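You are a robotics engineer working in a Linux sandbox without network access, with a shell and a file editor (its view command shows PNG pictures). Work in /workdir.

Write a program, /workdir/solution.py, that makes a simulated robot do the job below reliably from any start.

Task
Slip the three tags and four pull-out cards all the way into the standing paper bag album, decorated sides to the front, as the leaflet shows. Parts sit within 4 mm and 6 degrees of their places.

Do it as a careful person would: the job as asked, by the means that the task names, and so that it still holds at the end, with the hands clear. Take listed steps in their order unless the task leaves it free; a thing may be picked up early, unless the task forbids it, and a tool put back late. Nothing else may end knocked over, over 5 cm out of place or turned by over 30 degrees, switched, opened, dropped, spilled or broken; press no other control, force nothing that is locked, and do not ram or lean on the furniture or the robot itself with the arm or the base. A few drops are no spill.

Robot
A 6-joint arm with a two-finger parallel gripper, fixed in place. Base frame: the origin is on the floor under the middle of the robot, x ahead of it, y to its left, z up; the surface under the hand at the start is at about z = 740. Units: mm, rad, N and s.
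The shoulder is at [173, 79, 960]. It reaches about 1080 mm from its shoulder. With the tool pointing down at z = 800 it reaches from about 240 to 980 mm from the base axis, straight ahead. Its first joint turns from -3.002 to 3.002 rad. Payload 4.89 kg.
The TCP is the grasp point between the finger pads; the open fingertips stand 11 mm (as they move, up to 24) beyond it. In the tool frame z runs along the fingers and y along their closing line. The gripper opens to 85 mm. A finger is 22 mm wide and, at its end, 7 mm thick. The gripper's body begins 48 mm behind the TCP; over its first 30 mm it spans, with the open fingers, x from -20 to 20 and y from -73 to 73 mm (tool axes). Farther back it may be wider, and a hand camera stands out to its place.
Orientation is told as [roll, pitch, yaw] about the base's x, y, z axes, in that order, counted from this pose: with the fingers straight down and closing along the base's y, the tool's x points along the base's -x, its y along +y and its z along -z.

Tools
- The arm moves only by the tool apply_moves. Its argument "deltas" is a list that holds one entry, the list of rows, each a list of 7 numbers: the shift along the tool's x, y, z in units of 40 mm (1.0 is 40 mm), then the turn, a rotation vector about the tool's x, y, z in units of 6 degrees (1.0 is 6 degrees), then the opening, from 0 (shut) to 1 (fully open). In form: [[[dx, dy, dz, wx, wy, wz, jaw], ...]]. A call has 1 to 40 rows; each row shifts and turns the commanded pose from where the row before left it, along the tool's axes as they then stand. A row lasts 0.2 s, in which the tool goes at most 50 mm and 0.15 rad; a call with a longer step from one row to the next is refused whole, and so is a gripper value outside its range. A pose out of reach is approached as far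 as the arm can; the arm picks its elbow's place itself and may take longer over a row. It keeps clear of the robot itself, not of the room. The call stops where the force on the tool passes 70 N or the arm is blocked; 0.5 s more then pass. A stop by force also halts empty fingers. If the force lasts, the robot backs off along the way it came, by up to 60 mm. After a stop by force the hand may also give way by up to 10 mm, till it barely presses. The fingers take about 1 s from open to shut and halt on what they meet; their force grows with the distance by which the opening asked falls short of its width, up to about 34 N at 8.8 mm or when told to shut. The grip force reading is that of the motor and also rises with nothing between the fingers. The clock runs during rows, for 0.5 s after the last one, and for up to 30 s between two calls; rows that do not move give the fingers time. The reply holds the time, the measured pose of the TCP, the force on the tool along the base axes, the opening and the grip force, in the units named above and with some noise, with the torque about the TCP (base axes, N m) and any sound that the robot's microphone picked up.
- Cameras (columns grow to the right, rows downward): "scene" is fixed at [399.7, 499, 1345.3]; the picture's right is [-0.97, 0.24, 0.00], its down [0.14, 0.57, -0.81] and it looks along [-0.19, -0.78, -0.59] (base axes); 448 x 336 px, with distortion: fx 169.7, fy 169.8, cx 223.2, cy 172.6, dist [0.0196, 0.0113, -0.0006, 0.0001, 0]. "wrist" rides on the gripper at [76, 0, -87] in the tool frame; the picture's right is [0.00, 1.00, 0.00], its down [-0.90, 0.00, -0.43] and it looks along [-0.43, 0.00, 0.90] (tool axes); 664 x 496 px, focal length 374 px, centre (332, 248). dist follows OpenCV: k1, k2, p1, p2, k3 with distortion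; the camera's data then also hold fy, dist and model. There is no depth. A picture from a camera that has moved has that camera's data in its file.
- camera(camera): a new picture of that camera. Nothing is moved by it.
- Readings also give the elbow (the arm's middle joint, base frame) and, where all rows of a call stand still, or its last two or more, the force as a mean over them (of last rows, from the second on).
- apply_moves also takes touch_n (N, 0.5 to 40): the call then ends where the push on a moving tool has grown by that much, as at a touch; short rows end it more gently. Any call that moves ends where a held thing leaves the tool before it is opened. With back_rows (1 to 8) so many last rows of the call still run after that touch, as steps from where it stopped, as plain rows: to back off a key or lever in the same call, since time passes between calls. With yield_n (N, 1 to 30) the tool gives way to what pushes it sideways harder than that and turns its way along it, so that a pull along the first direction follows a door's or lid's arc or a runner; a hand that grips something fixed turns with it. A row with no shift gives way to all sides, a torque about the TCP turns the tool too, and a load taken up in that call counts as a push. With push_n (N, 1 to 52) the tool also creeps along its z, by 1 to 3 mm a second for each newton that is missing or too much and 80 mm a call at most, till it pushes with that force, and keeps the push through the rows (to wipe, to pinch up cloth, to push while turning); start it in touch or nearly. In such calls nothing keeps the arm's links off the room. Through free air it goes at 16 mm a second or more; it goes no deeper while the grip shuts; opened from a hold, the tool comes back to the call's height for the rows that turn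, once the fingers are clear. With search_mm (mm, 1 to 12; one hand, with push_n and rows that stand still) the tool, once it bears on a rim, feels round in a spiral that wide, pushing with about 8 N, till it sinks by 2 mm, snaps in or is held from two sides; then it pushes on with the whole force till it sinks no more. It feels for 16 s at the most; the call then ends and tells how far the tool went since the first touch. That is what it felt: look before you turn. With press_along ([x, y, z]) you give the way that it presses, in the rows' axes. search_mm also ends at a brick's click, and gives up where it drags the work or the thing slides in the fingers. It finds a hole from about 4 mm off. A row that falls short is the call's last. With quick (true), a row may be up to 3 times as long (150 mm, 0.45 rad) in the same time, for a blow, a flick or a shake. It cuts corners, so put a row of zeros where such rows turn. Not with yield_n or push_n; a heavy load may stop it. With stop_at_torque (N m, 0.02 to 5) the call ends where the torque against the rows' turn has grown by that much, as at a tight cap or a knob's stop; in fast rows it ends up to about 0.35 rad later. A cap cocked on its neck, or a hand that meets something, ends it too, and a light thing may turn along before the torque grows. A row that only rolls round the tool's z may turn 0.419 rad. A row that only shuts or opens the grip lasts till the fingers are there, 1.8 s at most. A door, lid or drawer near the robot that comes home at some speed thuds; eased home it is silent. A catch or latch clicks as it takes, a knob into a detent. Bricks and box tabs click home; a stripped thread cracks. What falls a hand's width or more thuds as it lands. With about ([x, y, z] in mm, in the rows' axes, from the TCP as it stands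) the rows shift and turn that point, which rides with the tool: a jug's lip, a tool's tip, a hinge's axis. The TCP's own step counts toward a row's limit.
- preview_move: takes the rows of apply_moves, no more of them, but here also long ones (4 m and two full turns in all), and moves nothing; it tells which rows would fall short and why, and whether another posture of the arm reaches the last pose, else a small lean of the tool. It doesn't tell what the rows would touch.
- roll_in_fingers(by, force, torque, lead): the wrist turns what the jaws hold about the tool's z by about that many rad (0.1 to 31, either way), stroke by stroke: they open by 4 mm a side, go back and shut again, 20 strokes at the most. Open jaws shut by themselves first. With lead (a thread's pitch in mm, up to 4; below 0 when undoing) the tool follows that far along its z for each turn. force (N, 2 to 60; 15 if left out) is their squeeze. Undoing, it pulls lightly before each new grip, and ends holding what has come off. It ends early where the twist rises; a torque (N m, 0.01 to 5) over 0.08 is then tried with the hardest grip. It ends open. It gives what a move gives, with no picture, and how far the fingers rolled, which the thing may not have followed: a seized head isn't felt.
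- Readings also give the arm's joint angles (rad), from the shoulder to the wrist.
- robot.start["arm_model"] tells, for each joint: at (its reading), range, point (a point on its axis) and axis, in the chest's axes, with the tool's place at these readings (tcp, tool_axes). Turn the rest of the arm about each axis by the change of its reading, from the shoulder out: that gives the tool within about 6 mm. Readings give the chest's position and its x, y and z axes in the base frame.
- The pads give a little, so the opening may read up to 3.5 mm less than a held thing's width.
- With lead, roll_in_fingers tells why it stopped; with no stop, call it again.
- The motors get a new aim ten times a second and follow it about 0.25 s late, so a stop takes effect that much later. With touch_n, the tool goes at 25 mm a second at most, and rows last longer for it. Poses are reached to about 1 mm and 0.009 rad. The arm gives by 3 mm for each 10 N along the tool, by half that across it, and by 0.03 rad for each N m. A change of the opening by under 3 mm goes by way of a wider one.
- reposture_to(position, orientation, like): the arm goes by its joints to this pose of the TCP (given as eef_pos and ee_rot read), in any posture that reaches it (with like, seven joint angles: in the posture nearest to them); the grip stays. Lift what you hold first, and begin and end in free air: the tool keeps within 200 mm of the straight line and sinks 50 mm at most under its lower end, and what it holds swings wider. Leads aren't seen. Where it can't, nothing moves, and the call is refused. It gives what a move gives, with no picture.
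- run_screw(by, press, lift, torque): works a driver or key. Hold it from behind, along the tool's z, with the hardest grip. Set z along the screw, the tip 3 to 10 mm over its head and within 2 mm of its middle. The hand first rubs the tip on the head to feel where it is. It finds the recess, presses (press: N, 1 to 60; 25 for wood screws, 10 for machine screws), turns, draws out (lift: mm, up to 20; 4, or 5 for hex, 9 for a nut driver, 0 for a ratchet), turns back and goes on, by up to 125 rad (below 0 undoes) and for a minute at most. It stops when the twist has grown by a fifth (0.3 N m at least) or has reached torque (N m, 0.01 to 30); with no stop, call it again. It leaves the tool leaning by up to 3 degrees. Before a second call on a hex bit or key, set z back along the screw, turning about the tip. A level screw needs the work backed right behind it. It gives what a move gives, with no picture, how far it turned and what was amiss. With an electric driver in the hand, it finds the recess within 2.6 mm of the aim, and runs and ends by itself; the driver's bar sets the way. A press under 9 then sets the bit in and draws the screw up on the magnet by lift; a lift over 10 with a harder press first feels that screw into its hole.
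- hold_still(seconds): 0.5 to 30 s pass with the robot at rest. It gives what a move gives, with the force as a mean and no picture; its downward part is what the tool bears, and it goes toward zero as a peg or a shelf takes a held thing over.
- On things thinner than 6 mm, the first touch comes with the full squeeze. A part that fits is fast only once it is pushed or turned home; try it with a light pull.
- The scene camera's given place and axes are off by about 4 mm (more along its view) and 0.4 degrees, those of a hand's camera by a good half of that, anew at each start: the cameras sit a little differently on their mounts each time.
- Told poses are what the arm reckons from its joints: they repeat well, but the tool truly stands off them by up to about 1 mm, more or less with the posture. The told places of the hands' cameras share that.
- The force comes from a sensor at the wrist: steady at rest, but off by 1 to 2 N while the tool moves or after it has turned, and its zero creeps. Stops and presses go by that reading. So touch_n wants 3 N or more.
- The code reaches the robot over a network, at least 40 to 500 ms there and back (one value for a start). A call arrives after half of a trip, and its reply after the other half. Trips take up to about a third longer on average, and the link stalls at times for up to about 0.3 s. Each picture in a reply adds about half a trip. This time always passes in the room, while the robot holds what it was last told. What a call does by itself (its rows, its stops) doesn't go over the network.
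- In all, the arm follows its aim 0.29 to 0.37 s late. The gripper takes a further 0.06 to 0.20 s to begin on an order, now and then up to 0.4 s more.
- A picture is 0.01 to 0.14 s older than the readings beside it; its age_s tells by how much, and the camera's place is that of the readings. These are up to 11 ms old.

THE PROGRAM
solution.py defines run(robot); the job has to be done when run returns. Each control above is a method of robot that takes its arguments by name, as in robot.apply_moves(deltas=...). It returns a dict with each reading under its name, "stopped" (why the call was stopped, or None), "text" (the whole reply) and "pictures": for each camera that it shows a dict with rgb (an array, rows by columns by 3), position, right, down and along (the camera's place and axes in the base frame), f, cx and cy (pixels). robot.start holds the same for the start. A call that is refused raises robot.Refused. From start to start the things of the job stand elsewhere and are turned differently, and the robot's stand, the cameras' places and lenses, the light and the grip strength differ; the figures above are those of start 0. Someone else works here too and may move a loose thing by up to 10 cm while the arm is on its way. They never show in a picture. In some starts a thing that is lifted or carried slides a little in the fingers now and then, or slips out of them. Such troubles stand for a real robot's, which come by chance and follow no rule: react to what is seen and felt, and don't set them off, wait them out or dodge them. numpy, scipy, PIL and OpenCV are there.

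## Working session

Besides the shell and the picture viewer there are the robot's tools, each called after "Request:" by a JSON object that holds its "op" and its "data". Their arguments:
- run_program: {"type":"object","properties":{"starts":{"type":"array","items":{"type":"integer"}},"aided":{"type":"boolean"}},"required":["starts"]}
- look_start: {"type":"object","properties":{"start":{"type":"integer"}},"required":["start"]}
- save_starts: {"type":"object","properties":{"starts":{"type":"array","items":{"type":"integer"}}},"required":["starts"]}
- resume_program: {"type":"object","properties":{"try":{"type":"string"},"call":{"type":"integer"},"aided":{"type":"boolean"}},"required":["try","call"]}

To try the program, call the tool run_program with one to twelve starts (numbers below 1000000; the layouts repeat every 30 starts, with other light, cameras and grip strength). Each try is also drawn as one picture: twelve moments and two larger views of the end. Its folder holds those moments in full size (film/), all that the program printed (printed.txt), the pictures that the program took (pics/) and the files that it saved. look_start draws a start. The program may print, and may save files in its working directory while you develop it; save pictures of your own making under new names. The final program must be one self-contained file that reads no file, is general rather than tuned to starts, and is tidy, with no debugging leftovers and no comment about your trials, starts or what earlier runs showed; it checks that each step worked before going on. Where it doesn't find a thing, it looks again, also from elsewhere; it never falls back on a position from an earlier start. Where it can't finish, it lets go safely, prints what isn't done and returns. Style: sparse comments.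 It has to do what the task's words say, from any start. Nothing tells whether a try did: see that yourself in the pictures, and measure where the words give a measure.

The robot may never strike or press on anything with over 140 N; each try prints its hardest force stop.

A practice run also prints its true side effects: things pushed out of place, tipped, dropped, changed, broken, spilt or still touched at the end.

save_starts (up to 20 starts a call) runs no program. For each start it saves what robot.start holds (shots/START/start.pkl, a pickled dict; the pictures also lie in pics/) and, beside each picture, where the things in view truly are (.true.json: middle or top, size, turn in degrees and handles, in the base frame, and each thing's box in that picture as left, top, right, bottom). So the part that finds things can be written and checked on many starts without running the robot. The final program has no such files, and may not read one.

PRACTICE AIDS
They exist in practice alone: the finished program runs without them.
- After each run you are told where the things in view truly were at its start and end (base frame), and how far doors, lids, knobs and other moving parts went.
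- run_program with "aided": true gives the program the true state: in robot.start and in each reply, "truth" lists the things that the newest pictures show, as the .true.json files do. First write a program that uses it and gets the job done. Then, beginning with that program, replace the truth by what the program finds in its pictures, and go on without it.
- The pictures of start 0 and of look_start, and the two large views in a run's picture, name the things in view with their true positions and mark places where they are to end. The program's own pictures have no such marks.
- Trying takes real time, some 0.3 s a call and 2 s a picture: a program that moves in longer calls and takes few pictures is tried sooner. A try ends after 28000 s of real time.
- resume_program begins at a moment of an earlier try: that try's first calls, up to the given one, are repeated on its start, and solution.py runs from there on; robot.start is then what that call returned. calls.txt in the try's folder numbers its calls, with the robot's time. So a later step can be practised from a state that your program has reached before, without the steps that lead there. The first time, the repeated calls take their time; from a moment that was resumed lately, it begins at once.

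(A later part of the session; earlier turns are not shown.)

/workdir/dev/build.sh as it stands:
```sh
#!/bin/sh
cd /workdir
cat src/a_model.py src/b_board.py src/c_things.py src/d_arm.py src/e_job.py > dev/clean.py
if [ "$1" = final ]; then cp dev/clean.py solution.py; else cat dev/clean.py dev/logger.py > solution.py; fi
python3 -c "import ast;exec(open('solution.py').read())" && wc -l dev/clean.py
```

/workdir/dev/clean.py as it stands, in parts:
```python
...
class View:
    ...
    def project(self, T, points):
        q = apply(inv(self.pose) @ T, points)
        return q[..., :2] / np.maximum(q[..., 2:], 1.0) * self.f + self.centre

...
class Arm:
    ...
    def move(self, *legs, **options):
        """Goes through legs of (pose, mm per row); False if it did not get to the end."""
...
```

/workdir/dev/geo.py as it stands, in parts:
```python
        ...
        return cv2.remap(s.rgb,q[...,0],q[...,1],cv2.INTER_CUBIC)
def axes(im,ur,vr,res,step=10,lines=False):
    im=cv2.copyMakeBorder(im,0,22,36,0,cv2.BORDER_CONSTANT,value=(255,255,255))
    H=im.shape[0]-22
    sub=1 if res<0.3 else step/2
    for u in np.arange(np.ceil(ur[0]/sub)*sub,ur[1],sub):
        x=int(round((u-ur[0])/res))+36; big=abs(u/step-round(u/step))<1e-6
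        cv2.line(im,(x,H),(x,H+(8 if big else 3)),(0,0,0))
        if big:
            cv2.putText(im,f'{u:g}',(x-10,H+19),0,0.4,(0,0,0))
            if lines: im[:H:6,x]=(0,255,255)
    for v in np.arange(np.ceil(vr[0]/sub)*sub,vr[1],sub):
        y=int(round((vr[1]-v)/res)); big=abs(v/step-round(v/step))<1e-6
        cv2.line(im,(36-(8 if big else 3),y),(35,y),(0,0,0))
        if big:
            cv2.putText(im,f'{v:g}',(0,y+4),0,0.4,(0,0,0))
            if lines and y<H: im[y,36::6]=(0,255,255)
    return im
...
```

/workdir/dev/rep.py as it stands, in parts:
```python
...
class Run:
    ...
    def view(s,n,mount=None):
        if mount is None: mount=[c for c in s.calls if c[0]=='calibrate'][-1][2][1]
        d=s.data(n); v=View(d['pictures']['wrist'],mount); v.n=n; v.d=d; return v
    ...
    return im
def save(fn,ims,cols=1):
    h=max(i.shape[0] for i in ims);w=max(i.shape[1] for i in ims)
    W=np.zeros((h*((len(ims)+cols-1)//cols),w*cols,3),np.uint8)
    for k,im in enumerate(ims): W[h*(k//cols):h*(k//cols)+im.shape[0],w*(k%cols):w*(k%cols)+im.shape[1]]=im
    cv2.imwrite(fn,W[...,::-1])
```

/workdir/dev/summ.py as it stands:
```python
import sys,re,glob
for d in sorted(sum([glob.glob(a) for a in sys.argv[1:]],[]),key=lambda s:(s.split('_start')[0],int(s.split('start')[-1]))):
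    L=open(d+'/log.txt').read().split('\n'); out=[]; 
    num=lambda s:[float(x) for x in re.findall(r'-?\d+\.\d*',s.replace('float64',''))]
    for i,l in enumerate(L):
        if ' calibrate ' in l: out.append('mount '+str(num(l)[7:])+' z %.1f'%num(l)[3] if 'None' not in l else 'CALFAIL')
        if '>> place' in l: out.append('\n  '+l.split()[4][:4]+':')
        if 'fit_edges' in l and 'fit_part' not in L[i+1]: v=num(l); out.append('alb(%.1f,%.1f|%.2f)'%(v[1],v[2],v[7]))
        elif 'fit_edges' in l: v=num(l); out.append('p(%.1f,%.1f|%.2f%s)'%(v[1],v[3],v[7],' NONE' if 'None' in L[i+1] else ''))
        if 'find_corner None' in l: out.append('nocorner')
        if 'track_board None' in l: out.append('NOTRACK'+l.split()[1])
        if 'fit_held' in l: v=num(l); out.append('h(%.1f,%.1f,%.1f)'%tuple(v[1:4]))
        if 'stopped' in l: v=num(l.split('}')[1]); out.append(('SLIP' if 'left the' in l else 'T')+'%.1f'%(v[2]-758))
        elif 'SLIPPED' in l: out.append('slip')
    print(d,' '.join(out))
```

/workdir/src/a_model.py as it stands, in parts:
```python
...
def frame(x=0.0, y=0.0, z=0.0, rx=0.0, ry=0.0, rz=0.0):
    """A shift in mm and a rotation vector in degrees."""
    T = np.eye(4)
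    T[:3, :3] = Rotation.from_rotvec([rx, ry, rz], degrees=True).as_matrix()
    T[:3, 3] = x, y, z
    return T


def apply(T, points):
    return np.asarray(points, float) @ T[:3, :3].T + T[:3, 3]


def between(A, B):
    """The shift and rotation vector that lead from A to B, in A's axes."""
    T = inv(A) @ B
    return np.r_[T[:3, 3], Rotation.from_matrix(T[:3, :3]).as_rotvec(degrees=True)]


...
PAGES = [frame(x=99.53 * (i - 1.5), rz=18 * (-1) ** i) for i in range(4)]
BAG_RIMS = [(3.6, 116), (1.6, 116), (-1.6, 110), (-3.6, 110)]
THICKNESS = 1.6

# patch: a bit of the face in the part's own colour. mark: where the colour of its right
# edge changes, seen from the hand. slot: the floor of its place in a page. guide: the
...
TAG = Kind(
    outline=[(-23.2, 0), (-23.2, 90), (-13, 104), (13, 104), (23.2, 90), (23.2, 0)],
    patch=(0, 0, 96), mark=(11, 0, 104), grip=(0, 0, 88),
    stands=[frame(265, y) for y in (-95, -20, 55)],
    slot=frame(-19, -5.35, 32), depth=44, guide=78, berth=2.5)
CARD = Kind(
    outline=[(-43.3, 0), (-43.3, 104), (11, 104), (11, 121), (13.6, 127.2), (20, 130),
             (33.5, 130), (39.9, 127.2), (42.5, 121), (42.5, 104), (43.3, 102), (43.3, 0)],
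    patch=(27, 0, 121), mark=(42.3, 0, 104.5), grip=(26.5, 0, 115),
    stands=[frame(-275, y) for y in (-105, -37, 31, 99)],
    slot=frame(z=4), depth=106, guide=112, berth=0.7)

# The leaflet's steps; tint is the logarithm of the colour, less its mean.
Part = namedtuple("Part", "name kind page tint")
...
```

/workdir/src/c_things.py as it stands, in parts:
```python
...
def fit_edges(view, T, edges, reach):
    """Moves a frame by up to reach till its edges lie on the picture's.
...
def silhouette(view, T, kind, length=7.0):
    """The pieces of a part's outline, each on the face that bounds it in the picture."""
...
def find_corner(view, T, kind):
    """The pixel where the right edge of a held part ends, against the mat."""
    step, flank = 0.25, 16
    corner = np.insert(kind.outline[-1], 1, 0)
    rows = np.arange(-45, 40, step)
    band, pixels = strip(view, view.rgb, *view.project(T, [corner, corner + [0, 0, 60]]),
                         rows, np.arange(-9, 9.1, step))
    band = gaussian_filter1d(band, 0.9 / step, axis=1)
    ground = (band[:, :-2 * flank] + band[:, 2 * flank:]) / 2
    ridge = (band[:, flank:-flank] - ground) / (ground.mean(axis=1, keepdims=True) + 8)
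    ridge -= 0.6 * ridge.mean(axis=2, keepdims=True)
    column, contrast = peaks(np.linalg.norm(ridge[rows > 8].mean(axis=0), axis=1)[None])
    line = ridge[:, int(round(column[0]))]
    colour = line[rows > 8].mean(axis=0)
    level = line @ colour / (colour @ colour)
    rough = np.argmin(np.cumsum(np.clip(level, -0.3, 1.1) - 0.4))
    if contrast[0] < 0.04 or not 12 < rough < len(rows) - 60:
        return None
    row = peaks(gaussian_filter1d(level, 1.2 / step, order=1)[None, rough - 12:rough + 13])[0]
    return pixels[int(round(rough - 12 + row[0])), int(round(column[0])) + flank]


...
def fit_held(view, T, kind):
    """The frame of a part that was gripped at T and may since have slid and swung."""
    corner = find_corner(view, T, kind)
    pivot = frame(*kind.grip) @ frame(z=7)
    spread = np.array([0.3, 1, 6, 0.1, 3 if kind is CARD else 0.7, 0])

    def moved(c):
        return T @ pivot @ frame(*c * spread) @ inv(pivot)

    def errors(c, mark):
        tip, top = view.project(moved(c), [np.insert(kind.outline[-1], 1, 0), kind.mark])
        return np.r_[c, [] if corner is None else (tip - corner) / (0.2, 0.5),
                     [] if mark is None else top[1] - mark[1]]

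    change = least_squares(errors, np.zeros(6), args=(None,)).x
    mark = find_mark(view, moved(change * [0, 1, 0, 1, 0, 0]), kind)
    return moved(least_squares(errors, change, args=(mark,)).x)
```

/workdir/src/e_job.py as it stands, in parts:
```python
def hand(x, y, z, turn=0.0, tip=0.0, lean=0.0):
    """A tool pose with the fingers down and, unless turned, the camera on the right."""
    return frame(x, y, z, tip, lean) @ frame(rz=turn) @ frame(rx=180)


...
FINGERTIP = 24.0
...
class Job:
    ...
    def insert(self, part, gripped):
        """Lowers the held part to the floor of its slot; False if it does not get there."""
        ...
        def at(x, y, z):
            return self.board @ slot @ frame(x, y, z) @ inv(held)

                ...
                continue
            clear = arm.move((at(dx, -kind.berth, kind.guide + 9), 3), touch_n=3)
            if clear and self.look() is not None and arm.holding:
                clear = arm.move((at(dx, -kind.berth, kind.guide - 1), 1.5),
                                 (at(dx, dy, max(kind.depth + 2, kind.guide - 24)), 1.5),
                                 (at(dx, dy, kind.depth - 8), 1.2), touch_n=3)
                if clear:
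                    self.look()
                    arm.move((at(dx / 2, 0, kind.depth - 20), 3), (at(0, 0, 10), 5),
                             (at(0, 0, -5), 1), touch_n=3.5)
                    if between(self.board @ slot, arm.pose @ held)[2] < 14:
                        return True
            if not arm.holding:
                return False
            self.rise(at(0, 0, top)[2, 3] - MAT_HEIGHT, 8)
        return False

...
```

View /tmp/m.png

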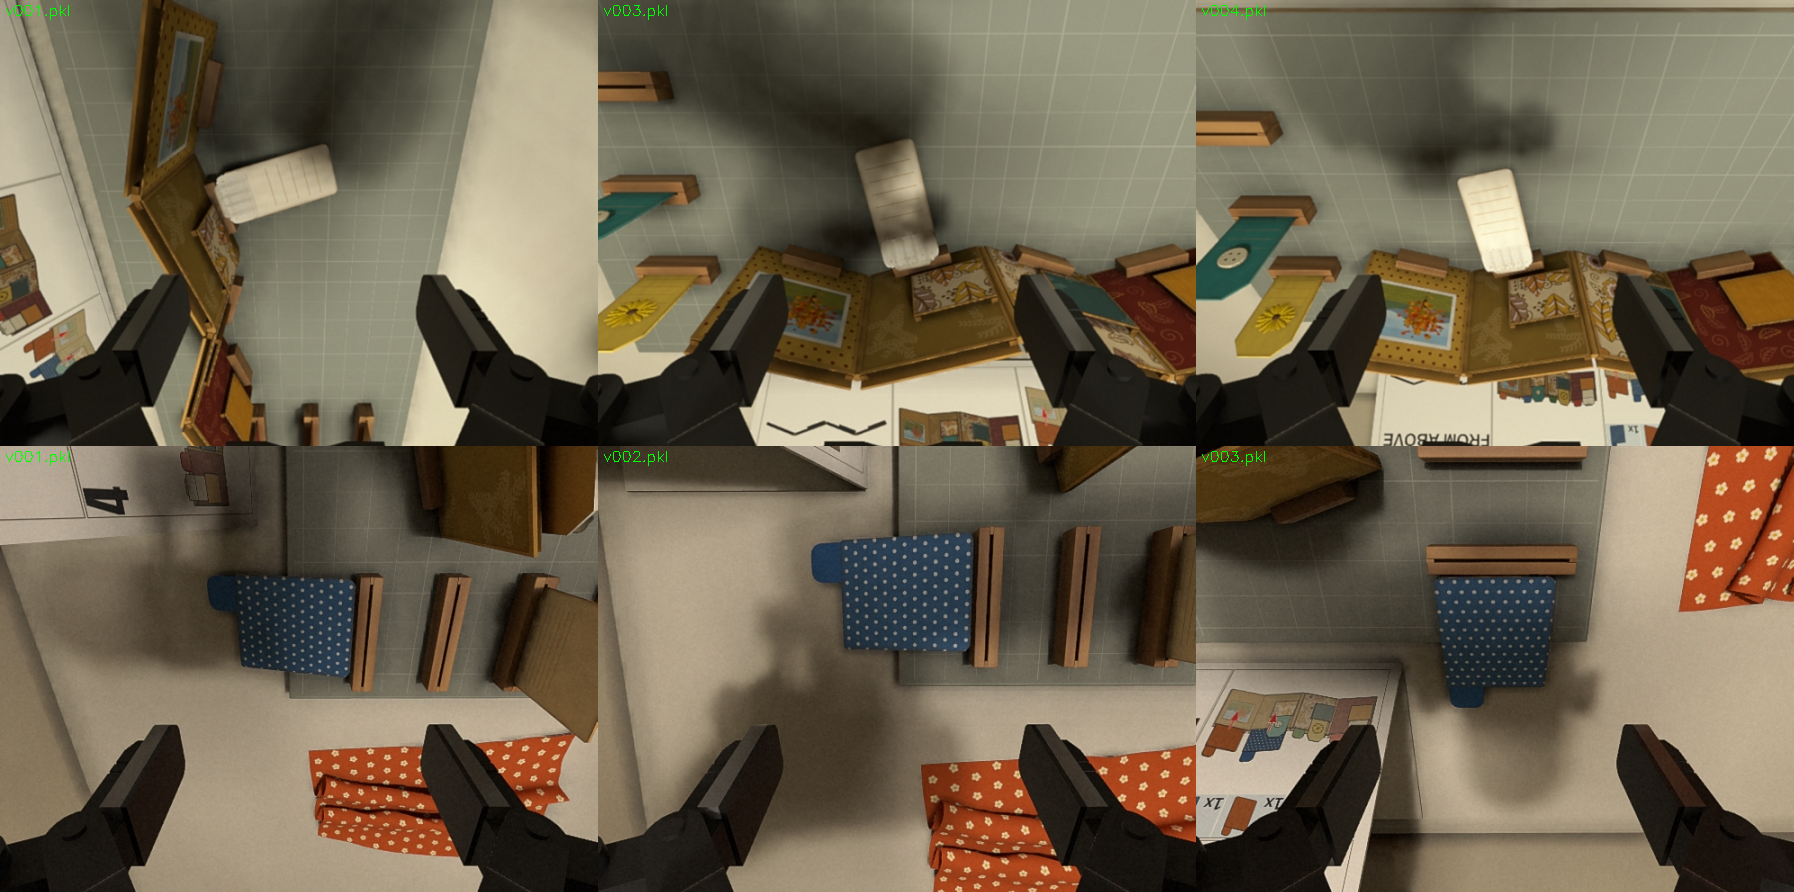

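```bash
cd /workdir && cat > /tmp/a.py <<'E'
exec(open('dev/rep.py').read())
import importlib.util
src=open('dev/geo.py').read(); exec(src[src.index('def axes'):src.index('def save')])
ims=[]
for d,m,kind,T in [('012_start6',frame(-0.75,-0.85,-2.91,-0.18,-0.31,-0.02),TAG,frame(627.5,-142,769.5,rz=-76)@frame(rx=-80)@frame(z=-52)),('013_start18',frame(-1.1,-0.88,1.91,-0.16,-0.1,0.13),CARD,frame(804,101,757.3,rz=-90)@frame(rx=-104)@frame(z=-65))]:
    r=Run('runs/'+d)
    for n in (2,3):
        v=r.view(n,m); T2=T
        for k in range(2): T2,seen=fit_edges(v,T2,silhouette(v,T2,kind),(2,3,2,0,1.5,0))
        print(between(T,T2),seen)
        ur,vr,res=(-50,50),(-6,136),0.16
        if kind is TAG: ur=(-30,30)
        u=np.arange(*ur,res); w=np.arange(vr[1],vr[0],-res)
        P=np.stack(np.broadcast_arrays(u[None,:],-0.4,w[:,None]),-1)
        q=v.project(T2,P).astype(np.float32)
        im=cv2.remap(v.rgb,q,None,cv2.INTER_CUBIC); im=(255*np.clip(im/im.max(),0,1)**0.7).astype(np.uint8)
        for p in silhouette(v,T2,kind,3)[:,0]: cv2.circle(im,(int(round((p[0]-ur[0])/res)),int(round((vr[1]-p[2])/res))),1,(255,0,0),-1)
        ims.append(axes(im,ur,vr,res))
cv2.imwrite('/tmp/m.png',np.hstack(ims)[...,::-1])
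E
python3 /tmp/a.py
```

```text
[ 0.1  0.3  0.1  0.  -0.   0. ] 0.9069767441860465
[ 0.5   0.3   0.   -0.   -0.75  0.  ] 0.8947368421052632
[ 0.08  0.2  -0.7   0.   -0.3   0.  ] 0.984375
[-0.2  -1.35 -2.3  -0.    0.   -0.  ] 0.8771929824561403
```

View /tmp/m.png

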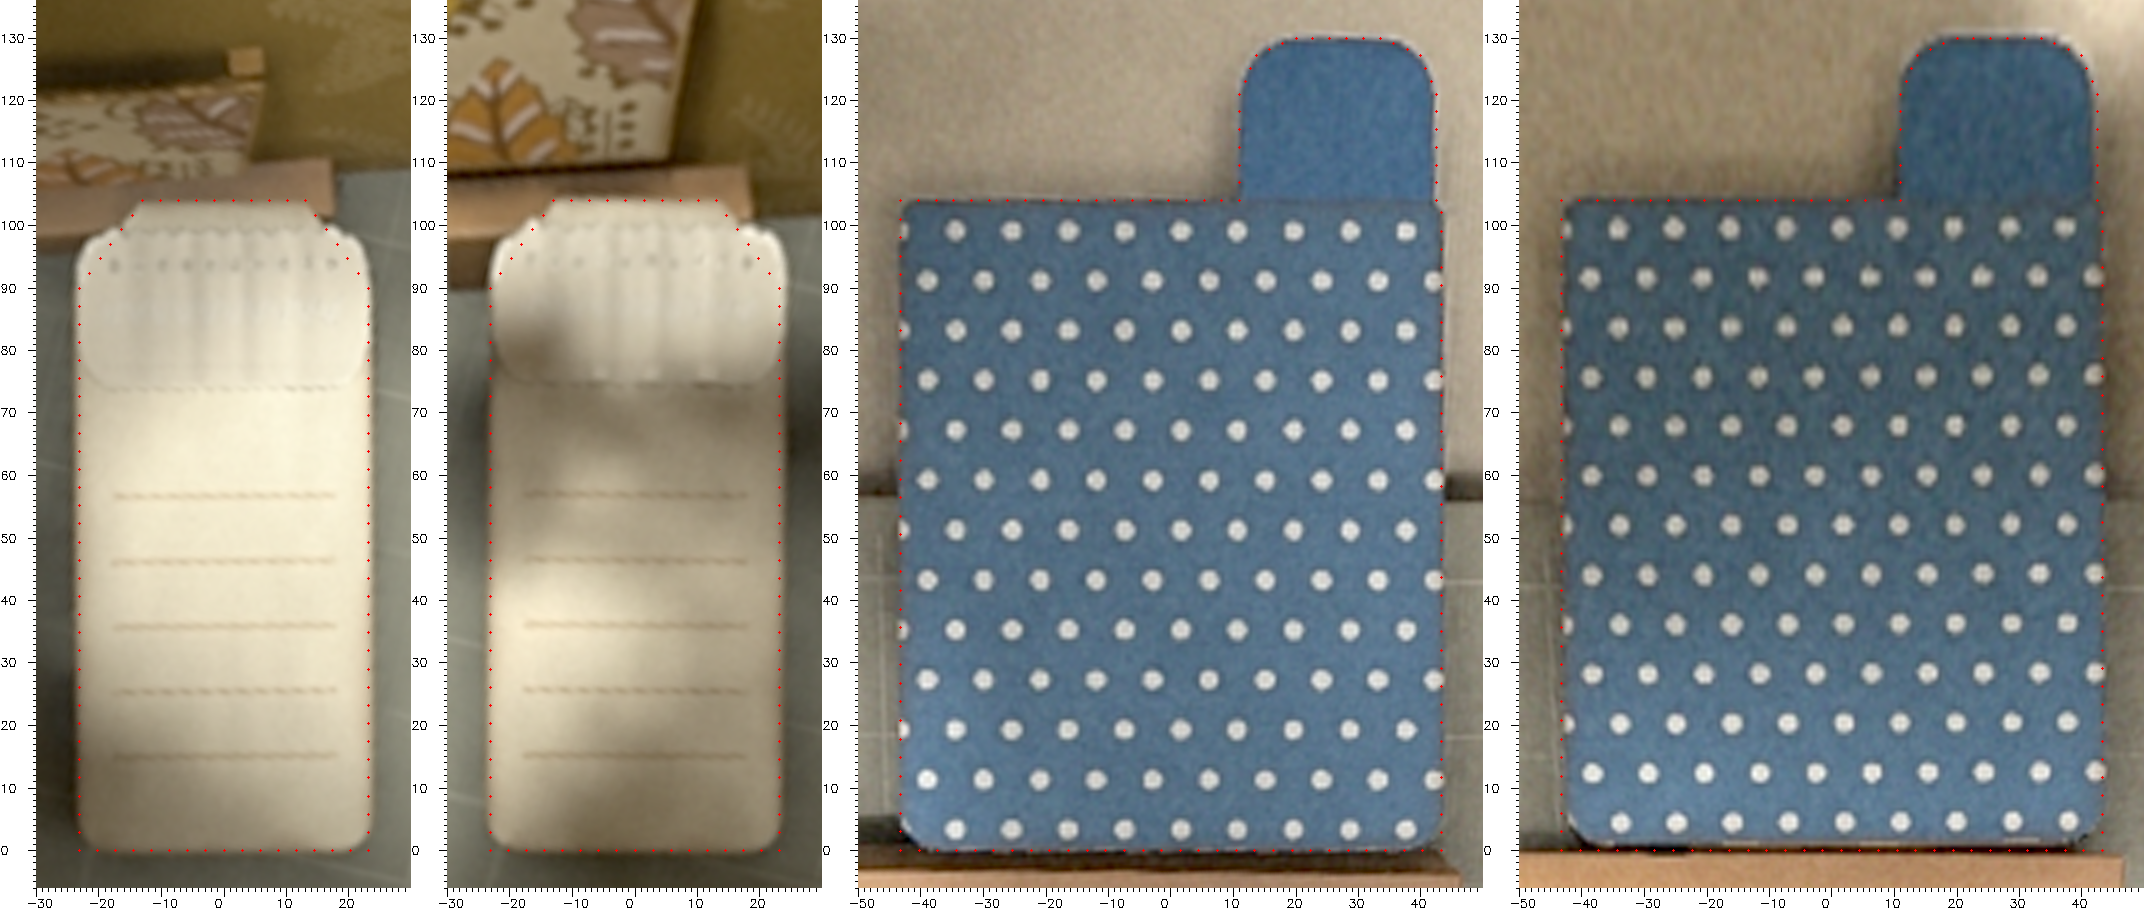

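```bash
cd /workdir && python3 - <<'E'
s=open('src/a_model.py').read()
a=s.index('# patch:'); b=s.index("# The leaflet's steps")
s=s[:a]+'''# patch: a bit of the face in the part's own colour. corner and mark: where its right edge
# ends and where it changes colour, seen from the hand. slot: the floor of its place in a page.
# guide: the height of the wall behind that slot. berth: the gap kept while passing its top.
Kind = namedtuple("Kind", "outline patch corner mark grip stands slot depth guide berth")
TAG = Kind(
    outline=[(-16.2, 0), (-21.1, 2.1), (-23.2, 7), (-23.2, 90), (-13, 104),
             (13, 104), (23.2, 90), (23.2, 7), (21.1, 2.1), (16.2, 0)],
    patch=(0, 0, 96), corner=(22.8, 0, 5.2), mark=(11, 0, 104), grip=(0, 0, 75),
    stands=[frame(265, y) for y in (-95, -20, 55)],
    slot=frame(-19, -5.35, 32), depth=44, guide=78, berth=2.5)
CARD = Kind(
    outline=[(-36.2, 0), (-41.1, 2.1), (-43.2, 7), (-43.2, 104), (11, 104), (11, 119), (14.2, 126.8),
             (22, 130), (31.2, 130), (39, 126.8), (42.2, 119), (42.2, 104), (43.2, 102), (43.2, 7),
             (41.1, 2.1), (36.2, 0)],
    patch=(27, 0, 121), corner=(42.8, 0, 5.2), mark=(42.2, 0, 104.5), grip=(26.5, 0, 101),
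    stands=[frame(-275, y) for y in (-105, -37, 31, 99)],
    slot=frame(z=4), depth=106, guide=112, berth=0.7)

'''+s[b:]
s=s.replace("BAG_RIMS =","ALBUM_HEIGHT = 116.0\nBAG_RIMS =")
open('src/a_model.py','w').write(s)
s=open('src/c_things.py').read()
s=s.replace("    corner = np.insert(kind.outline[-1], 1, 0)\n","    corner = np.array(kind.corner)\n").replace("np.insert(kind.outline[-1], 1, 0)","kind.corner")
s=s.replace("frame(z=7)","frame(z=12)")
open('src/c_things.py','w').write(s)
s=open('src/e_job.py').read()
s=s.replace('''                    arm.move((at(dx / 2, 0, kind.depth - 20), 3), (at(0, 0, 10), 5),
                             (at(0, 0, -5), 1), touch_n=3.5)
                    if between(self.board @ slot, arm.pose @ held)[2] < 14:
''','''                    end = ALBUM_HEIGHT + 2.5 - slot[2, 3] - apply(inv(held), (0, 0, FINGERTIP))[2]
                    arm.move((at(dx / 2, 0, kind.depth - 14), 3), (at(0, 0, end + 6), 5),
                             (at(0, 0, end), 1.5), touch_n=3.5)
                    if between(self.board @ slot, arm.pose @ held)[2] < max(end, 0) + 8:
''')
open('src/e_job.py','w').write(s)
E
dev/build.sh
```

```text
710 dev/clean.py
```

Request:
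{"op": "run_program", "data": {"starts": [6,8,10,13,18,21,22,23,24,25,26,27], "aided": true}}

```text
start 6: the program ran to its end; ended at 411 s after 216 calls; force stops 0; side effects: none; picture: runs/014_start6/film.png
truly, at the start (base frame, mm): floral pull-out middle [661.0, 205.0, 823.0], turned -90.0 degrees; fern pull-out middle [525.0, 205.0, 823.0], turned -90.0 degrees; dotted pull-out middle [729.0, 205.0, 823.0], turned -90.0 degrees; striped pull-out middle [593.0, 205.0, 823.0], turned -90.0 degrees; lace bookmark middle [533.0, -335.0, 810.0], turned -90.0 degrees; daisy bookmark middle [684.0, -335.0, 810.0], turned -90.0 degrees; button bookmark middle [609.0, -335.0, 810.0], turned -90.0 degrees
truly, at the end (base frame, mm): floral pull-out middle [685.0, 78.0, 827.0], turned -72.0 degrees; fern pull-out middle [686.0, -22.0, 827.0], turned -108.0 degrees; dotted pull-out middle [686.0, -121.0, 827.0], turned -72.0 degrees; striped pull-out middle [685.0, -220.0, 827.0], turned -108.0 degrees; lace bookmark middle [673.0, 95.0, 842.0], turned -72.0 degrees; daisy bookmark middle [685.0, -1.0, 842.0], turned -108.0 degrees; button bookmark middle [673.0, -105.0, 842.0], turned -72.0 degrees; zigzag bag album middle [683.0, -70.0, 816.0], turned -90.0 degrees; pocket project board middle [630.0, -70.0, 759.0], turned -90.0 degrees; album pocket leaflet middle [917.0, -81.0, 873.0], turned -90.0 degrees
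All tags and cards are in the album.

start 8: the program ran to its end; ended at 332 s after 181 calls; force stops 0; side effects: none; picture: runs/014_start8/film.png
truly, at the start (base frame, mm): floral pull-out middle [661.0, 155.0, 823.0], turned -90.0 degrees; fern pull-out middle [525.0, 155.0, 823.0], turned -90.0 degrees; dotted pull-out middle [729.0, 155.0, 823.0], turned -90.0 degrees; striped pull-out middle [593.0, 155.0, 823.0], turned -90.0 degrees; lace bookmark middle [533.0, -385.0, 810.0], turned -90.0 degrees; daisy bookmark middle [684.0, -385.0, 810.0], turned -90.0 degrees; button bookmark middle [609.0, -385.0, 810.0], turned -90.0 degrees; zigzag bag album middle [683.0, -120.0, 816.0], turned -90.0 degrees; pocket project board middle [630.0, -120.0, 759.0], turned -90.0 degrees
truly, at the end (base frame, mm): floral pull-out middle [685.0, 29.0, 827.0], turned -71.0 degrees; fern pull-out middle [685.0, -68.0, 827.0], turned -108.0 degrees; dotted pull-out middle [686.0, -170.0, 827.0], turned -72.0 degrees; striped pull-out middle [686.0, -270.0, 827.0], turned -108.0 degrees; lace bookmark middle [672.0, 46.0, 842.0], turned -73.0 degrees; daisy bookmark middle [684.0, -50.0, 842.0], turned -108.0 degrees; button bookmark middle [672.0, -153.0, 842.0], turned -72.0 degrees; zigzag bag album middle [683.0, -120.0, 816.0], turned -90.0 degrees; pocket project board middle [630.0, -120.0, 759.0], turned -90.0 degrees
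All tags and cards are in the album.

start 10: the program ran to its end; ended at 261 s after 132 calls; force stops 0; side effects: pull button is still touched; picture: runs/014_start10/film.png
truly, at the start (base frame, mm): floral pull-out middle [661.0, 205.0, 823.0], turned -90.0 degrees; fern pull-out middle [525.0, 205.0, 823.0], turned -90.0 degrees; dotted pull-out middle [729.0, 205.0, 823.0], turned -90.0 degrees; striped pull-out middle [593.0, 205.0, 823.0], turned -90.0 degrees; lace bookmark middle [533.0, -335.0, 810.0], turned -90.0 degrees; daisy bookmark middle [684.0, -335.0, 810.0], turned -90.0 degrees; button bookmark middle [609.0, -335.0, 810.0], turned -90.0 degrees; zigzag bag album middle [683.0, -70.0, 816.0], turned -90.0 degrees; pocket project board middle [630.0, -70.0, 759.0], turned -90.0 degrees
truly, at the end (base frame, mm): floral pull-out middle [661.0, 205.0, 823.0], turned -90.0 degrees; fern pull-out middle [525.0, 205.0, 823.0], turned -90.0 degrees; dotted pull-out middle [729.0, 205.0, 823.0], turned -90.0 degrees; striped pull-out middle [593.0, 205.0, 823.0], turned -90.0 degrees; lace bookmark middle [673.0, 96.0, 842.0], turned -72.0 degrees; daisy bookmark middle [684.0, 1.0, 842.0], turned -108.0 degrees; button bookmark middle [673.0, -99.0, 1037.0], turned -72.0 degrees; zigzag bag album middle [683.0, -68.0, 816.0], turned -90.0 degrees; pocket project board middle [630.0, -70.0, 759.0], turned -90.0 degrees; album pocket leaflet middle [925.0, -83.0, 873.0], turned -89.0 degrees
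Stopped: the button tag does not go in. Not in the album: button tag, floral card, fern card, dotted card, striped card.

start 13: the program ran to its end; ended at 429 s after 220 calls; force stops 0; side effects: none; picture: runs/014_start13/film.png
truly, at the start (base frame, mm): floral pull-out middle [661.0, 205.0, 823.0], turned -90.0 degrees; fern pull-out middle [525.0, 205.0, 823.0], turned -90.0 degrees; dotted pull-out middle [729.0, 205.0, 823.0], turned -90.0 degrees; striped pull-out middle [593.0, 205.0, 823.0], turned -90.0 degrees; lace bookmark middle [533.0, -335.0, 810.0], turned -90.0 degrees; daisy bookmark middle [684.0, -335.0, 810.0], turned -90.0 degrees; button bookmark middle [609.0, -335.0, 810.0], turned -90.0 degrees; zigzag bag album middle [683.0, -70.0, 816.0], turned -90.0 degrees; pocket project board middle [630.0, -70.0, 759.0], turned -90.0 degrees
truly, at the end (base frame, mm): floral pull-out middle [685.0, 78.0, 827.0], turned -72.0 degrees; fern pull-out middle [686.0, -20.0, 827.0], turned -108.0 degrees; dotted pull-out middle [685.0, -119.0, 827.0], turned -71.0 degrees; striped pull-out middle [685.0, -221.0, 827.0], turned -109.0 degrees; lace bookmark middle [672.0, 95.0, 842.0], turned -72.0 degrees; daisy bookmark middle [685.0, 0.0, 842.0], turned -108.0 degrees; button bookmark middle [672.0, -105.0, 842.0], turned -72.0 degrees; zigzag bag album middle [683.0, -70.0, 816.0], turned -90.0 degrees; pocket project board middle [630.0, -70.0, 759.0], turned -90.0 degrees; album pocket leaflet middle [920.0, -99.0, 873.0], turned -89.0 degrees
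All tags and cards are in the album.

start 18: the program ran to its end; ended at 347 s after 206 calls; force stops 0; side effects: none; picture: runs/014_start18/film.png
truly, at the start (base frame, mm): floral pull-out middle [661.0, 105.0, 823.0], turned -90.0 degrees; fern pull-out middle [525.0, 105.0, 823.0], turned -90.0 degrees; dotted pull-out middle [729.0, 105.0, 823.0], turned -90.0 degrees; striped pull-out middle [593.0, 105.0, 823.0], turned -90.0 degrees; lace bookmark middle [533.0, -435.0, 810.0], turned -90.0 degrees; daisy bookmark middle [683.0, -435.0, 810.0], turned -90.0 degrees; button bookmark middle [609.0, -435.0, 810.0], turned -90.0 degrees; cloth middle [624.0, 333.0, 746.0], its own corners [[486.0, 435.0, 743.0], [485.0, 228.0, 745.0], [775.0, 253.0, 741.0], [762.0, 391.0, 741.0]], 59% lying open
truly, at the end (base frame, mm): floral pull-out middle [686.0, -20.0, 827.0], turned -72.0 degrees; fern pull-out middle [664.0, -115.0, 823.0], turned -93.0 degrees; dotted pull-out middle [686.0, -219.0, 827.0], turned -72.0 degrees; striped pull-out middle [684.0, -318.0, 827.0], turned -108.0 degrees; lace bookmark middle [672.0, -3.0, 842.0], turned -72.0 degrees; daisy bookmark middle [684.0, -97.0, 842.0], turned -108.0 degrees; button bookmark middle [672.0, -203.0, 842.0], turned -72.0 degrees; zigzag bag album middle [683.0, -168.0, 816.0], turned -90.0 degrees; pocket project board middle [630.0, -170.0, 759.0], turned -90.0 degrees; album pocket leaflet middle [914.0, -191.0, 873.0], turned -90.0 degrees
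All tags and cards are in the album.

start 21: the program ran to its end; ended at 336 s after 181 calls; force stops 0; side effects: none; picture: runs/014_start21/film.png
truly, at the start (base frame, mm): floral pull-out middle [711.0, 155.0, 823.0], turned -90.0 degrees; fern pull-out middle [575.0, 155.0, 823.0], turned -90.0 degrees; dotted pull-out middle [779.0, 155.0, 823.0], turned -90.0 degrees; striped pull-out middle [643.0, 155.0, 823.0], turned -90.0 degrees; lace bookmark middle [583.0, -385.0, 810.0], turned -90.0 degrees; daisy bookmark middle [734.0, -385.0, 810.0], turned -90.0 degrees; button bookmark middle [659.0, -385.0, 810.0], turned -90.0 degrees; zigzag bag album middle [733.0, -120.0, 816.0], turned -90.0 degrees; pocket project board middle [680.0, -120.0, 759.0], turned -90.0 degrees
truly, at the end (base frame, mm): floral pull-out middle [735.0, 30.0, 827.0], turned -71.0 degrees; fern pull-out middle [735.0, -71.0, 827.0], turned -108.0 degrees; dotted pull-out middle [735.0, -169.0, 827.0], turned -72.0 degrees; striped pull-out middle [734.0, -270.0, 827.0], turned -108.0 degrees; lace bookmark middle [722.0, 45.0, 842.0], turned -72.0 degrees; daisy bookmark middle [734.0, -49.0, 842.0], turned -108.0 degrees; button bookmark middle [722.0, -153.0, 842.0], turned -72.0 degrees; zigzag bag album middle [733.0, -120.0, 816.0], turned -90.0 degrees; pocket project board middle [680.0, -120.0, 759.0], turned -90.0 degrees; album pocket leaflet middle [964.0, -241.0, 873.0], turned -91.0 degrees
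All tags and cards are in the album.

start 22: the program ran to its end; ended at 328 s after 182 calls; force stops 0; side effects: none; picture: runs/014_start22/film.png
truly, at the start (base frame, mm): floral pull-out middle [761.0, 155.0, 823.0], turned -90.0 degrees; fern pull-out middle [625.0, 155.0, 823.0], turned -90.0 degrees; dotted pull-out middle [829.0, 155.0, 823.0], turned -90.0 degrees; striped pull-out middle [693.0, 155.0, 823.0], turned -90.0 degrees; lace bookmark middle [633.0, -385.0, 810.0], turned -90.0 degrees; daisy bookmark middle [784.0, -385.0, 810.0], turned -90.0 degrees; button bookmark middle [709.0, -385.0, 810.0], turned -90.0 degrees
truly, at the end (base frame, mm): floral pull-out middle [784.0, 30.0, 827.0], turned -72.0 degrees; fern pull-out middle [785.0, -68.0, 827.0], turned -108.0 degrees; dotted pull-out middle [785.0, -168.0, 827.0], turned -72.0 degrees; striped pull-out middle [786.0, -268.0, 827.0], turned -108.0 degrees; lace bookmark middle [772.0, 47.0, 842.0], turned -72.0 degrees; daisy bookmark middle [784.0, -49.0, 842.0], turned -108.0 degrees; button bookmark middle [774.0, -152.0, 842.0], turned -72.0 degrees; zigzag bag album middle [783.0, -119.0, 816.0], turned -90.0 degrees; pocket project board middle [730.0, -120.0, 759.0], turned -90.0 degrees
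All tags and cards are in the album.

start 23: the program ran to its end; ended at 275 s after 159 calls; force stops 0; side effects: none; picture: runs/014_start23/film.png
truly, at the start (base frame, mm): floral pull-out middle [661.0, 205.0, 823.0], turned -90.0 degrees; fern pull-out middle [525.0, 205.0, 823.0], turned -90.0 degrees; dotted pull-out middle [729.0, 205.0, 823.0], turned -90.0 degrees; striped pull-out middle [593.0, 205.0, 823.0], turned -90.0 degrees; lace bookmark middle [533.0, -335.0, 810.0], turned -90.0 degrees; daisy bookmark middle [684.0, -335.0, 810.0], turned -90.0 degrees; button bookmark middle [609.0, -335.0, 810.0], turned -90.0 degrees
truly, at the end (base frame, mm): floral pull-out middle [685.0, 78.0, 827.0], turned -72.0 degrees; fern pull-out middle [685.0, -21.0, 827.0], turned -107.0 degrees; dotted pull-out middle [729.0, 205.0, 823.0], turned -90.0 degrees; striped pull-out middle [593.0, 205.0, 823.0], turned -90.0 degrees; lace bookmark middle [672.0, 96.0, 842.0], turned -72.0 degrees; daisy bookmark middle [686.0, 0.0, 842.0], turned -108.0 degrees; button bookmark middle [674.0, -105.0, 842.0], turned -72.0 degrees; cloth middle [624.0, 433.0, 746.0], its own corners [[486.0, 535.0, 743.0], [485.0, 328.0, 745.0], [775.0, 353.0, 741.0], [761.0, 492.0, 741.0]], 59% lying open; zigzag bag album middle [683.0, -70.0, 816.0], turned -90.0 degrees
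Stopped: the fern card is in no stand. Not in the album: fern card, dotted card, striped card.

start 24: the program ran to its end; ended at 305 s after 149 calls; force stops 0; side effects: none; picture: runs/014_start24/film.png
truly, at the start (base frame, mm): floral pull-out middle [711.0, 205.0, 823.0], turned -90.0 degrees; fern pull-out middle [575.0, 205.0, 823.0], turned -90.0 degrees; dotted pull-out middle [779.0, 205.0, 823.0], turned -90.0 degrees; striped pull-out middle [643.0, 205.0, 823.0], turned -90.0 degrees; lace bookmark middle [583.0, -335.0, 810.0], turned -90.0 degrees; daisy bookmark middle [734.0, -335.0, 810.0], turned -90.0 degrees; button bookmark middle [659.0, -335.0, 810.0], turned -90.0 degrees; zigzag bag album middle [733.0, -70.0, 816.0], turned -90.0 degrees; pocket project board middle [680.0, -70.0, 759.0], turned -90.0 degrees
truly, at the end (base frame, mm): floral pull-out middle [735.0, 79.0, 827.0], turned -72.0 degrees; fern pull-out middle [735.0, -20.0, 827.0], turned -108.0 degrees; dotted pull-out middle [779.0, 205.0, 823.0], turned -90.0 degrees; striped pull-out middle [643.0, 205.0, 823.0], turned -90.0 degrees; lace bookmark middle [722.0, 95.0, 842.0], turned -71.0 degrees; button bookmark middle [722.0, -104.0, 842.0], turned -73.0 degrees; cloth middle [674.0, 433.0, 746.0], its own corners [[536.0, 536.0, 743.0], [535.0, 328.0, 745.0], [825.0, 353.0, 741.0], [811.0, 492.0, 741.0]], 59% lying open; zigzag bag album middle [733.0, -69.0, 816.0], turned -90.0 degrees
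Stopped: the fern card is in no stand. Not in the album: fern card, dotted card, striped card.

start 25: the program ran to its end; ended at 427 s after 240 calls; force stops 0; side effects: pull orange is still touched; picture: runs/014_start25/film.png
truly, at the start (base frame, mm): floral pull-out middle [661.0, 205.0, 823.0], turned -90.0 degrees; fern pull-out middle [525.0, 205.0, 823.0], turned -90.0 degrees; dotted pull-out middle [729.0, 205.0, 823.0], turned -90.0 degrees; striped pull-out middle [593.0, 205.0, 823.0], turned -90.0 degrees; lace bookmark middle [533.0, -335.0, 810.0], turned -90.0 degrees; daisy bookmark middle [684.0, -335.0, 810.0], turned -90.0 degrees; button bookmark middle [609.0, -335.0, 810.0], turned -90.0 degrees; zigzag bag album middle [683.0, -70.0, 816.0], turned -90.0 degrees; pocket project board middle [630.0, -70.0, 759.0], turned -90.0 degrees; album pocket leaflet middle [909.0, -91.0, 873.0], turned -91.0 degrees
truly, at the end (base frame, mm): floral pull-out middle [685.0, 81.0, 827.0], turned -72.0 degrees; fern pull-out middle [686.0, -19.0, 827.0], turned -108.0 degrees; dotted pull-out middle [685.0, -118.0, 827.0], turned -72.0 degrees; striped pull-out middle [687.0, -219.0, 1048.0], turned -108.0 degrees; lace bookmark middle [672.0, 97.0, 842.0], turned -72.0 degrees; daisy bookmark middle [685.0, 2.0, 842.0], turned -108.0 degrees; button bookmark middle [672.0, -104.0, 842.0], turned -72.0 degrees; zigzag bag album middle [683.0, -69.0, 816.0], turned -90.0 degrees; album pocket leaflet middle [909.0, -91.0, 873.0], turned -91.0 degrees; pocket project board middle [630.0, -70.0, 759.0], turned -90.0 degrees
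Stopped: the striped card does not go in. Not in the album: striped card.

start 26: the program ran to its end; ended at 352 s after 181 calls; force stops 0; side effects: none; picture: runs/014_start26/film.png
truly, at the start (base frame, mm): floral pull-out middle [761.0, 305.0, 823.0], turned -90.0 degrees; fern pull-out middle [625.0, 305.0, 823.0], turned -90.0 degrees; dotted pull-out middle [829.0, 305.0, 823.0], turned -90.0 degrees; striped pull-out middle [693.0, 305.0, 823.0], turned -90.0 degrees; lace bookmark middle [633.0, -235.0, 810.0], turned -90.0 degrees; daisy bookmark middle [783.0, -235.0, 810.0], turned -90.0 degrees; button bookmark middle [709.0, -235.0, 810.0], turned -90.0 degrees; zigzag bag album middle [783.0, 30.0, 816.0], turned -90.0 degrees
truly, at the end (base frame, mm): floral pull-out middle [784.0, 179.0, 827.0], turned -72.0 degrees; fern pull-out middle [784.0, 79.0, 827.0], turned -108.0 degrees; dotted pull-out middle [786.0, -21.0, 827.0], turned -72.0 degrees; striped pull-out middle [785.0, -120.0, 827.0], turned -108.0 degrees; lace bookmark middle [772.0, 195.0, 842.0], turned -72.0 degrees; daisy bookmark middle [784.0, 100.0, 842.0], turned -107.0 degrees; button bookmark middle [772.0, -4.0, 842.0], turned -72.0 degrees; zigzag bag album middle [783.0, 30.0, 816.0], turned -90.0 degrees; pocket project board middle [730.0, 30.0, 759.0], turned -90.0 degrees
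All tags and cards are in the album.

start 27: the program ran to its end; ended at 343 s after 181 calls; force stops 0; side effects: none; picture: runs/014_start27/film.png
truly, at the start (base frame, mm): floral pull-out middle [661.0, 305.0, 823.0], turned -90.0 degrees; fern pull-out middle [525.0, 305.0, 823.0], turned -90.0 degrees; dotted pull-out middle [729.0, 305.0, 823.0], turned -90.0 degrees; striped pull-out middle [593.0, 305.0, 823.0], turned -90.0 degrees; lace bookmark middle [533.0, -235.0, 810.0], turned -90.0 degrees; daisy bookmark middle [684.0, -235.0, 810.0], turned -90.0 degrees; button bookmark middle [609.0, -235.0, 810.0], turned -90.0 degrees; zigzag bag album middle [683.0, 30.0, 816.0], turned -90.0 degrees; pocket project board middle [630.0, 30.0, 759.0], turned -90.0 degrees
truly, at the end (base frame, mm): floral pull-out middle [685.0, 178.0, 827.0], turned -72.0 degrees; fern pull-out middle [685.0, 81.0, 827.0], turned -109.0 degrees; dotted pull-out middle [685.0, -19.0, 827.0], turned -73.0 degrees; striped pull-out middle [684.0, -120.0, 827.0], turned -108.0 degrees; lace bookmark middle [672.0, 197.0, 842.0], turned -72.0 degrees; daisy bookmark middle [685.0, 101.0, 842.0], turned -108.0 degrees; button bookmark middle [672.0, -2.0, 842.0], turned -72.0 degrees; zigzag bag album middle [683.0, 31.0, 816.0], turned -90.0 degrees; pocket project board middle [630.0, 30.0, 759.0], turned -90.0 degrees
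All tags and cards are in the album.
```

```bash
cd /workdir && python3 dev/summ.py 'runs/014_*' | sed -E 's/p\([^)]*[0-9]\)//g; s/\|0\.[0-9]+//g' | tr -d '\n' | sed 's/runs/\nruns/g; s/  */ /g'
```

```text
runs/014_start6 mount [-0.87, -0.92, -2.79, -0.17, -0.29, 0.01] z 759.1 lace: alb(0.3,-0.5) h(-3.2,0.3,-11.7) T183.7 h(1.3,0.3,-14.6) dais: alb(0.0,-0.6) h(-0.2,-0.5,-10.4) butt: alb(0.3,-0.4) h(-0.5,0.5,-2.0) flor: alb(0.0,-0.4) h(-0.0,0.3,1.5) T236.1 h(-0.1,0.3,1.4) fern: alb(1.2,-0.2) h(-0.1,0.1,0.6) dott: alb(1.5,-0.3) NOTRACK#65 h(0.2,0.1,0.1) stri: alb(0.3,-0.0) h(5.0,0.2,0.5) T236.0 h(5.5,0.2,2.5) T235.3 h(4.8,0.2,0.3) 
runs/014_start8 mount [-1.06, -1.93, 4.44, 0.09, 0.08, -0.06] z 758.0 lace: alb(0.0,-0.2) h(1.6,0.4,0.0) dais: alb(0.0,-0.4) h(0.0,0.5,-0.4) butt: alb(0.3,-0.3) h(-0.2,0.7,-1.2) flor: alb(0.0,-0.2) h(4.4,0.3,1.7) fern: alb(0.0,-0.3) h(3.9,0.3,-0.5) dott: alb(0.3,-0.3) NOTRACK#58 h(0.4,0.3,0.6) stri: alb(0.0,-0.1) h(0.1,0.3,0.8) 
runs/014_start10 mount [-1.08, -1.27, -3.99, -0.01, -0.18, -0.08] z 759.3 lace: alb(0.3,-0.5) h(-0.2,0.4,-3.5) dais: alb(0.0,-0.6) h(-0.4,0.6,-1.1) butt: alb(-0.3,-0.4) h(3.4,-0.6,-7.5) T191.5 h(3.2,-0.6,-7.5) T191.9 h(3.3,-0.6,-7.4) T191.5 h(3.2,-0.6,-7.5) T191.9 h(3.2,-0.6,-7.5) T191.3 h(5.0,-0.6,-10.3) T159.1 h(5.6,-0.5,-10.4) T195.8
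runs/014_start13 mount [-0.27, 1.3, 3.62, -0.04, -0.08, -0.08] z 758.7 lace: alb(0.0,-0.2) h(1.4,0.4,-8.7) dais: alb(0.0,-0.4) h(0.0,0.5,-0.4) butt: alb(0.3,-0.3) h(-6.8,2.5,-5.5) T174.0 h(-9.5,2.4,-5.2) T173.5 h(-3.7,1.4,-13.2) T173.7 h(-2.6,1.6,-10.5) flor: alb(1.5,0.0) h(0.2,0.4,1.8) fern: alb(1.5,-0.1) h(0.7,0.6,-0.9) dott: alb(0.9,-0.0) NOTRACK#70 h(11.0,0.3,1.6) stri: alb(0.6,0.0) h(4.7,0.3,2.4) T234.7 h(4.5,0.3,2.2) 
runs/014_start18 mount [-1.14, -0.96, 1.94, -0.17, -0.1, 0.12] z 758.3 lace: alb(-0.0,-0.2) h(-0.5,-0.0,-9.3) dais: alb(-0.3,-0.3) h(-0.1,0.2,-2.7) butt: alb(0.3,-0.2) h(-0.5,0.4,-2.0) flor: alb(0.3,-0.2) h(0.2,0.0,1.1) fern: alb(-0.3,-0.6) h(12.0,0.2,-8.8) T256.4 nocorner h(-0.0,-0.0,-1.9) T265.3 p(-0.4,5.4 NONE) p(0.9,-1.6 NONE) dott: alb(-0.6,-0.8) NOTRACK#62 h(0.7,0.0,0.5) stri: alb(-2.1,-0.1) h(0.1,0.0,1.2) T235.6 h(0.2,0.0,1.4) T234.6 h(-0.4,-0.0,1.3) 
runs/014_start21 mount [-1.24, 2.37, -4.37, -0.0, -0.4, -0.17] z 758.2 lace: alb(0.0,-0.4) h(0.8,-0.2,-3.5) dais: alb(0.0,-0.5) h(-0.5,-1.1,-10.2) butt: alb(0.0,-0.4) h(-0.4,0.2,-1.8) flor: alb(-0.0,-0.4) h(-0.3,-0.1,1.8) fern: alb(-0.3,-0.3) h(0.6,0.0,-0.3) dott: alb(0.0,-0.1) h(0.1,-0.1,1.4) stri: alb(0.0,0.0) h(0.0,-0.3,1.1) 
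runs/014_start22 mount [-0.08, 1.01, 4.35, -0.14, -0.16, 0.22] z 758.4 lace: alb(-0.0,-0.4) h(2.2,-0.6,-0.1) dais: alb(-0.6,-0.4) h(-0.4,-0.4,-1.2) butt: alb(-0.3,-0.3) h(0.1,-1.4,-2.1) flor: alb(-0.6,-0.2) h(0.3,-0.8,0.8) fern: alb(-0.3,-0.3) h(0.5,-0.7,-1.1) dott: alb(-0.3,-0.3) NOTRACK#58 h(0.2,-0.7,0.6) stri: alb(-1.2,0.0) h(-0.1,-0.8,1.2) 
runs/014_start23 mount [0.71, 0.42, -1.61, 0.02, 0.02, 0.04] z 758.5 lace: alb(0.3,-0.3) h(2.5,-0.5,0.1) dais: alb(-0.9,-0.4) h(0.3,-0.0,-0.3) butt: alb(-0.9,-0.1) h(-4.8,1.3,-4.0) T172.0 h(-2.1,0.7,-6.8) flor: alb(0.0,-0.0) h(0.3,-0.4,0.9) fern: alb(0.0,0.1) h(0.0,-0.1,0.6) alb(0.0,0.0) p(-2.4,0.0 NONE) p(-0.7,0.0 NONE) p(0.1,0.0 NONE) p(0.5,0.0 NONE) p(0.5,0.0 NONE) p(0.5,0.0 NONE)
runs/014_start24 mount [1.53, 0.37, 2.46, -0.06, -0.09, -0.24] z 758.3 lace: alb(0.3,-0.3) h(0.0,-0.2,-1.7) dais: alb(0.0,-0.4) h(-0.6,0.4,-1.6) butt: alb(0.3,-0.3) h(-0.4,0.4,-2.1) flor: alb(0.0,-0.3) h(0.2,-0.1,1.7) fern: alb(-0.3,-0.3) h(0.2,-0.0,1.0) alb(-0.3,-0.5) p(-2.9,0.0 NONE) p(0.9,0.0 NONE) p(1.1,0.0 NONE) p(0.4,0.0 NONE) p(0.0,0.0 NONE) p(0.1,0.0 NONE)
runs/014_start25 mount [2.49, -0.54, 5.64, -0.07, -0.14, -0.06] z 758.1 lace: alb(0.0,-0.4) h(2.8,-0.8,-0.4) T171.2 h(-1.2,-0.6,0.3) T171.7 h(2.8,-0.8,0.0) dais: alb(-1.5,-0.4) h(1.1,-0.3,3.6) butt: alb(-1.2,-0.3) h(-3.2,0.7,-10.7) flor: alb(-0.9,-0.2) h(0.3,-1.0,0.4) fern: alb(-0.9,-0.4) h(0.5,-0.3,-1.1) dott: alb(-0.6,-0.0) NOTRACK#64 h(0.2,-0.4,0.3) stri: alb(3.3,-0.5) h(-0.5,-0.7,0.7) T235.1 h(-0.2,-0.7,0.6) T234.9 h(-0.4,-0.7,0.4) T234.9 h(-0.3,-0.7,0.8) T235.0 h(-0.4,-0.7,0.5) T234.9 h(-0.3,-0.7,0.7) T235.0 h(-0.3,-0.7,0.8) T235.2
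runs/014_start26 mount [-0.66, 1.23, -1.24, -0.08, 0.09, -0.06] z 758.4 lace: alb(0.3,-0.5) h(0.5,0.2,-3.8) dais: alb(0.0,-0.4) h(-0.4,0.6,-1.6) butt: alb(0.3,-0.3) h(-0.4,0.5,-1.8) flor: alb(0.3,-0.2) h(0.4,0.3,1.8) fern: alb(0.0,-0.1) h(0.0,0.4,0.6) dott: alb(-0.0,-0.1) NOTRACK#58 h(0.1,0.3,1.4) stri: alb(0.0,-0.3) h(0.2,0.1,1.3) 
runs/014_start27 mount [0.09, -1.38, 1.23, -0.18, -0.06, -0.2] z 758.0 lace: alb(0.0,-0.4) h(0.8,-0.0,-3.6) dais: alb(0.0,-0.3) h(-0.2,0.4,-1.1) butt: alb(0.3,-0.3) h(-0.4,0.4,-1.7) flor: alb(-0.0,-0.2) h(0.2,-0.0,1.0) fern: alb(-0.6,-0.1) h(0.4,-0.0,-0.9) dott: alb(-0.3,0.2) NOTRACK#58 h(0.6,-0.0,-0.8) stri: alb(-0.6,0.4) h(-0.2,0.0,-0.2) 
```

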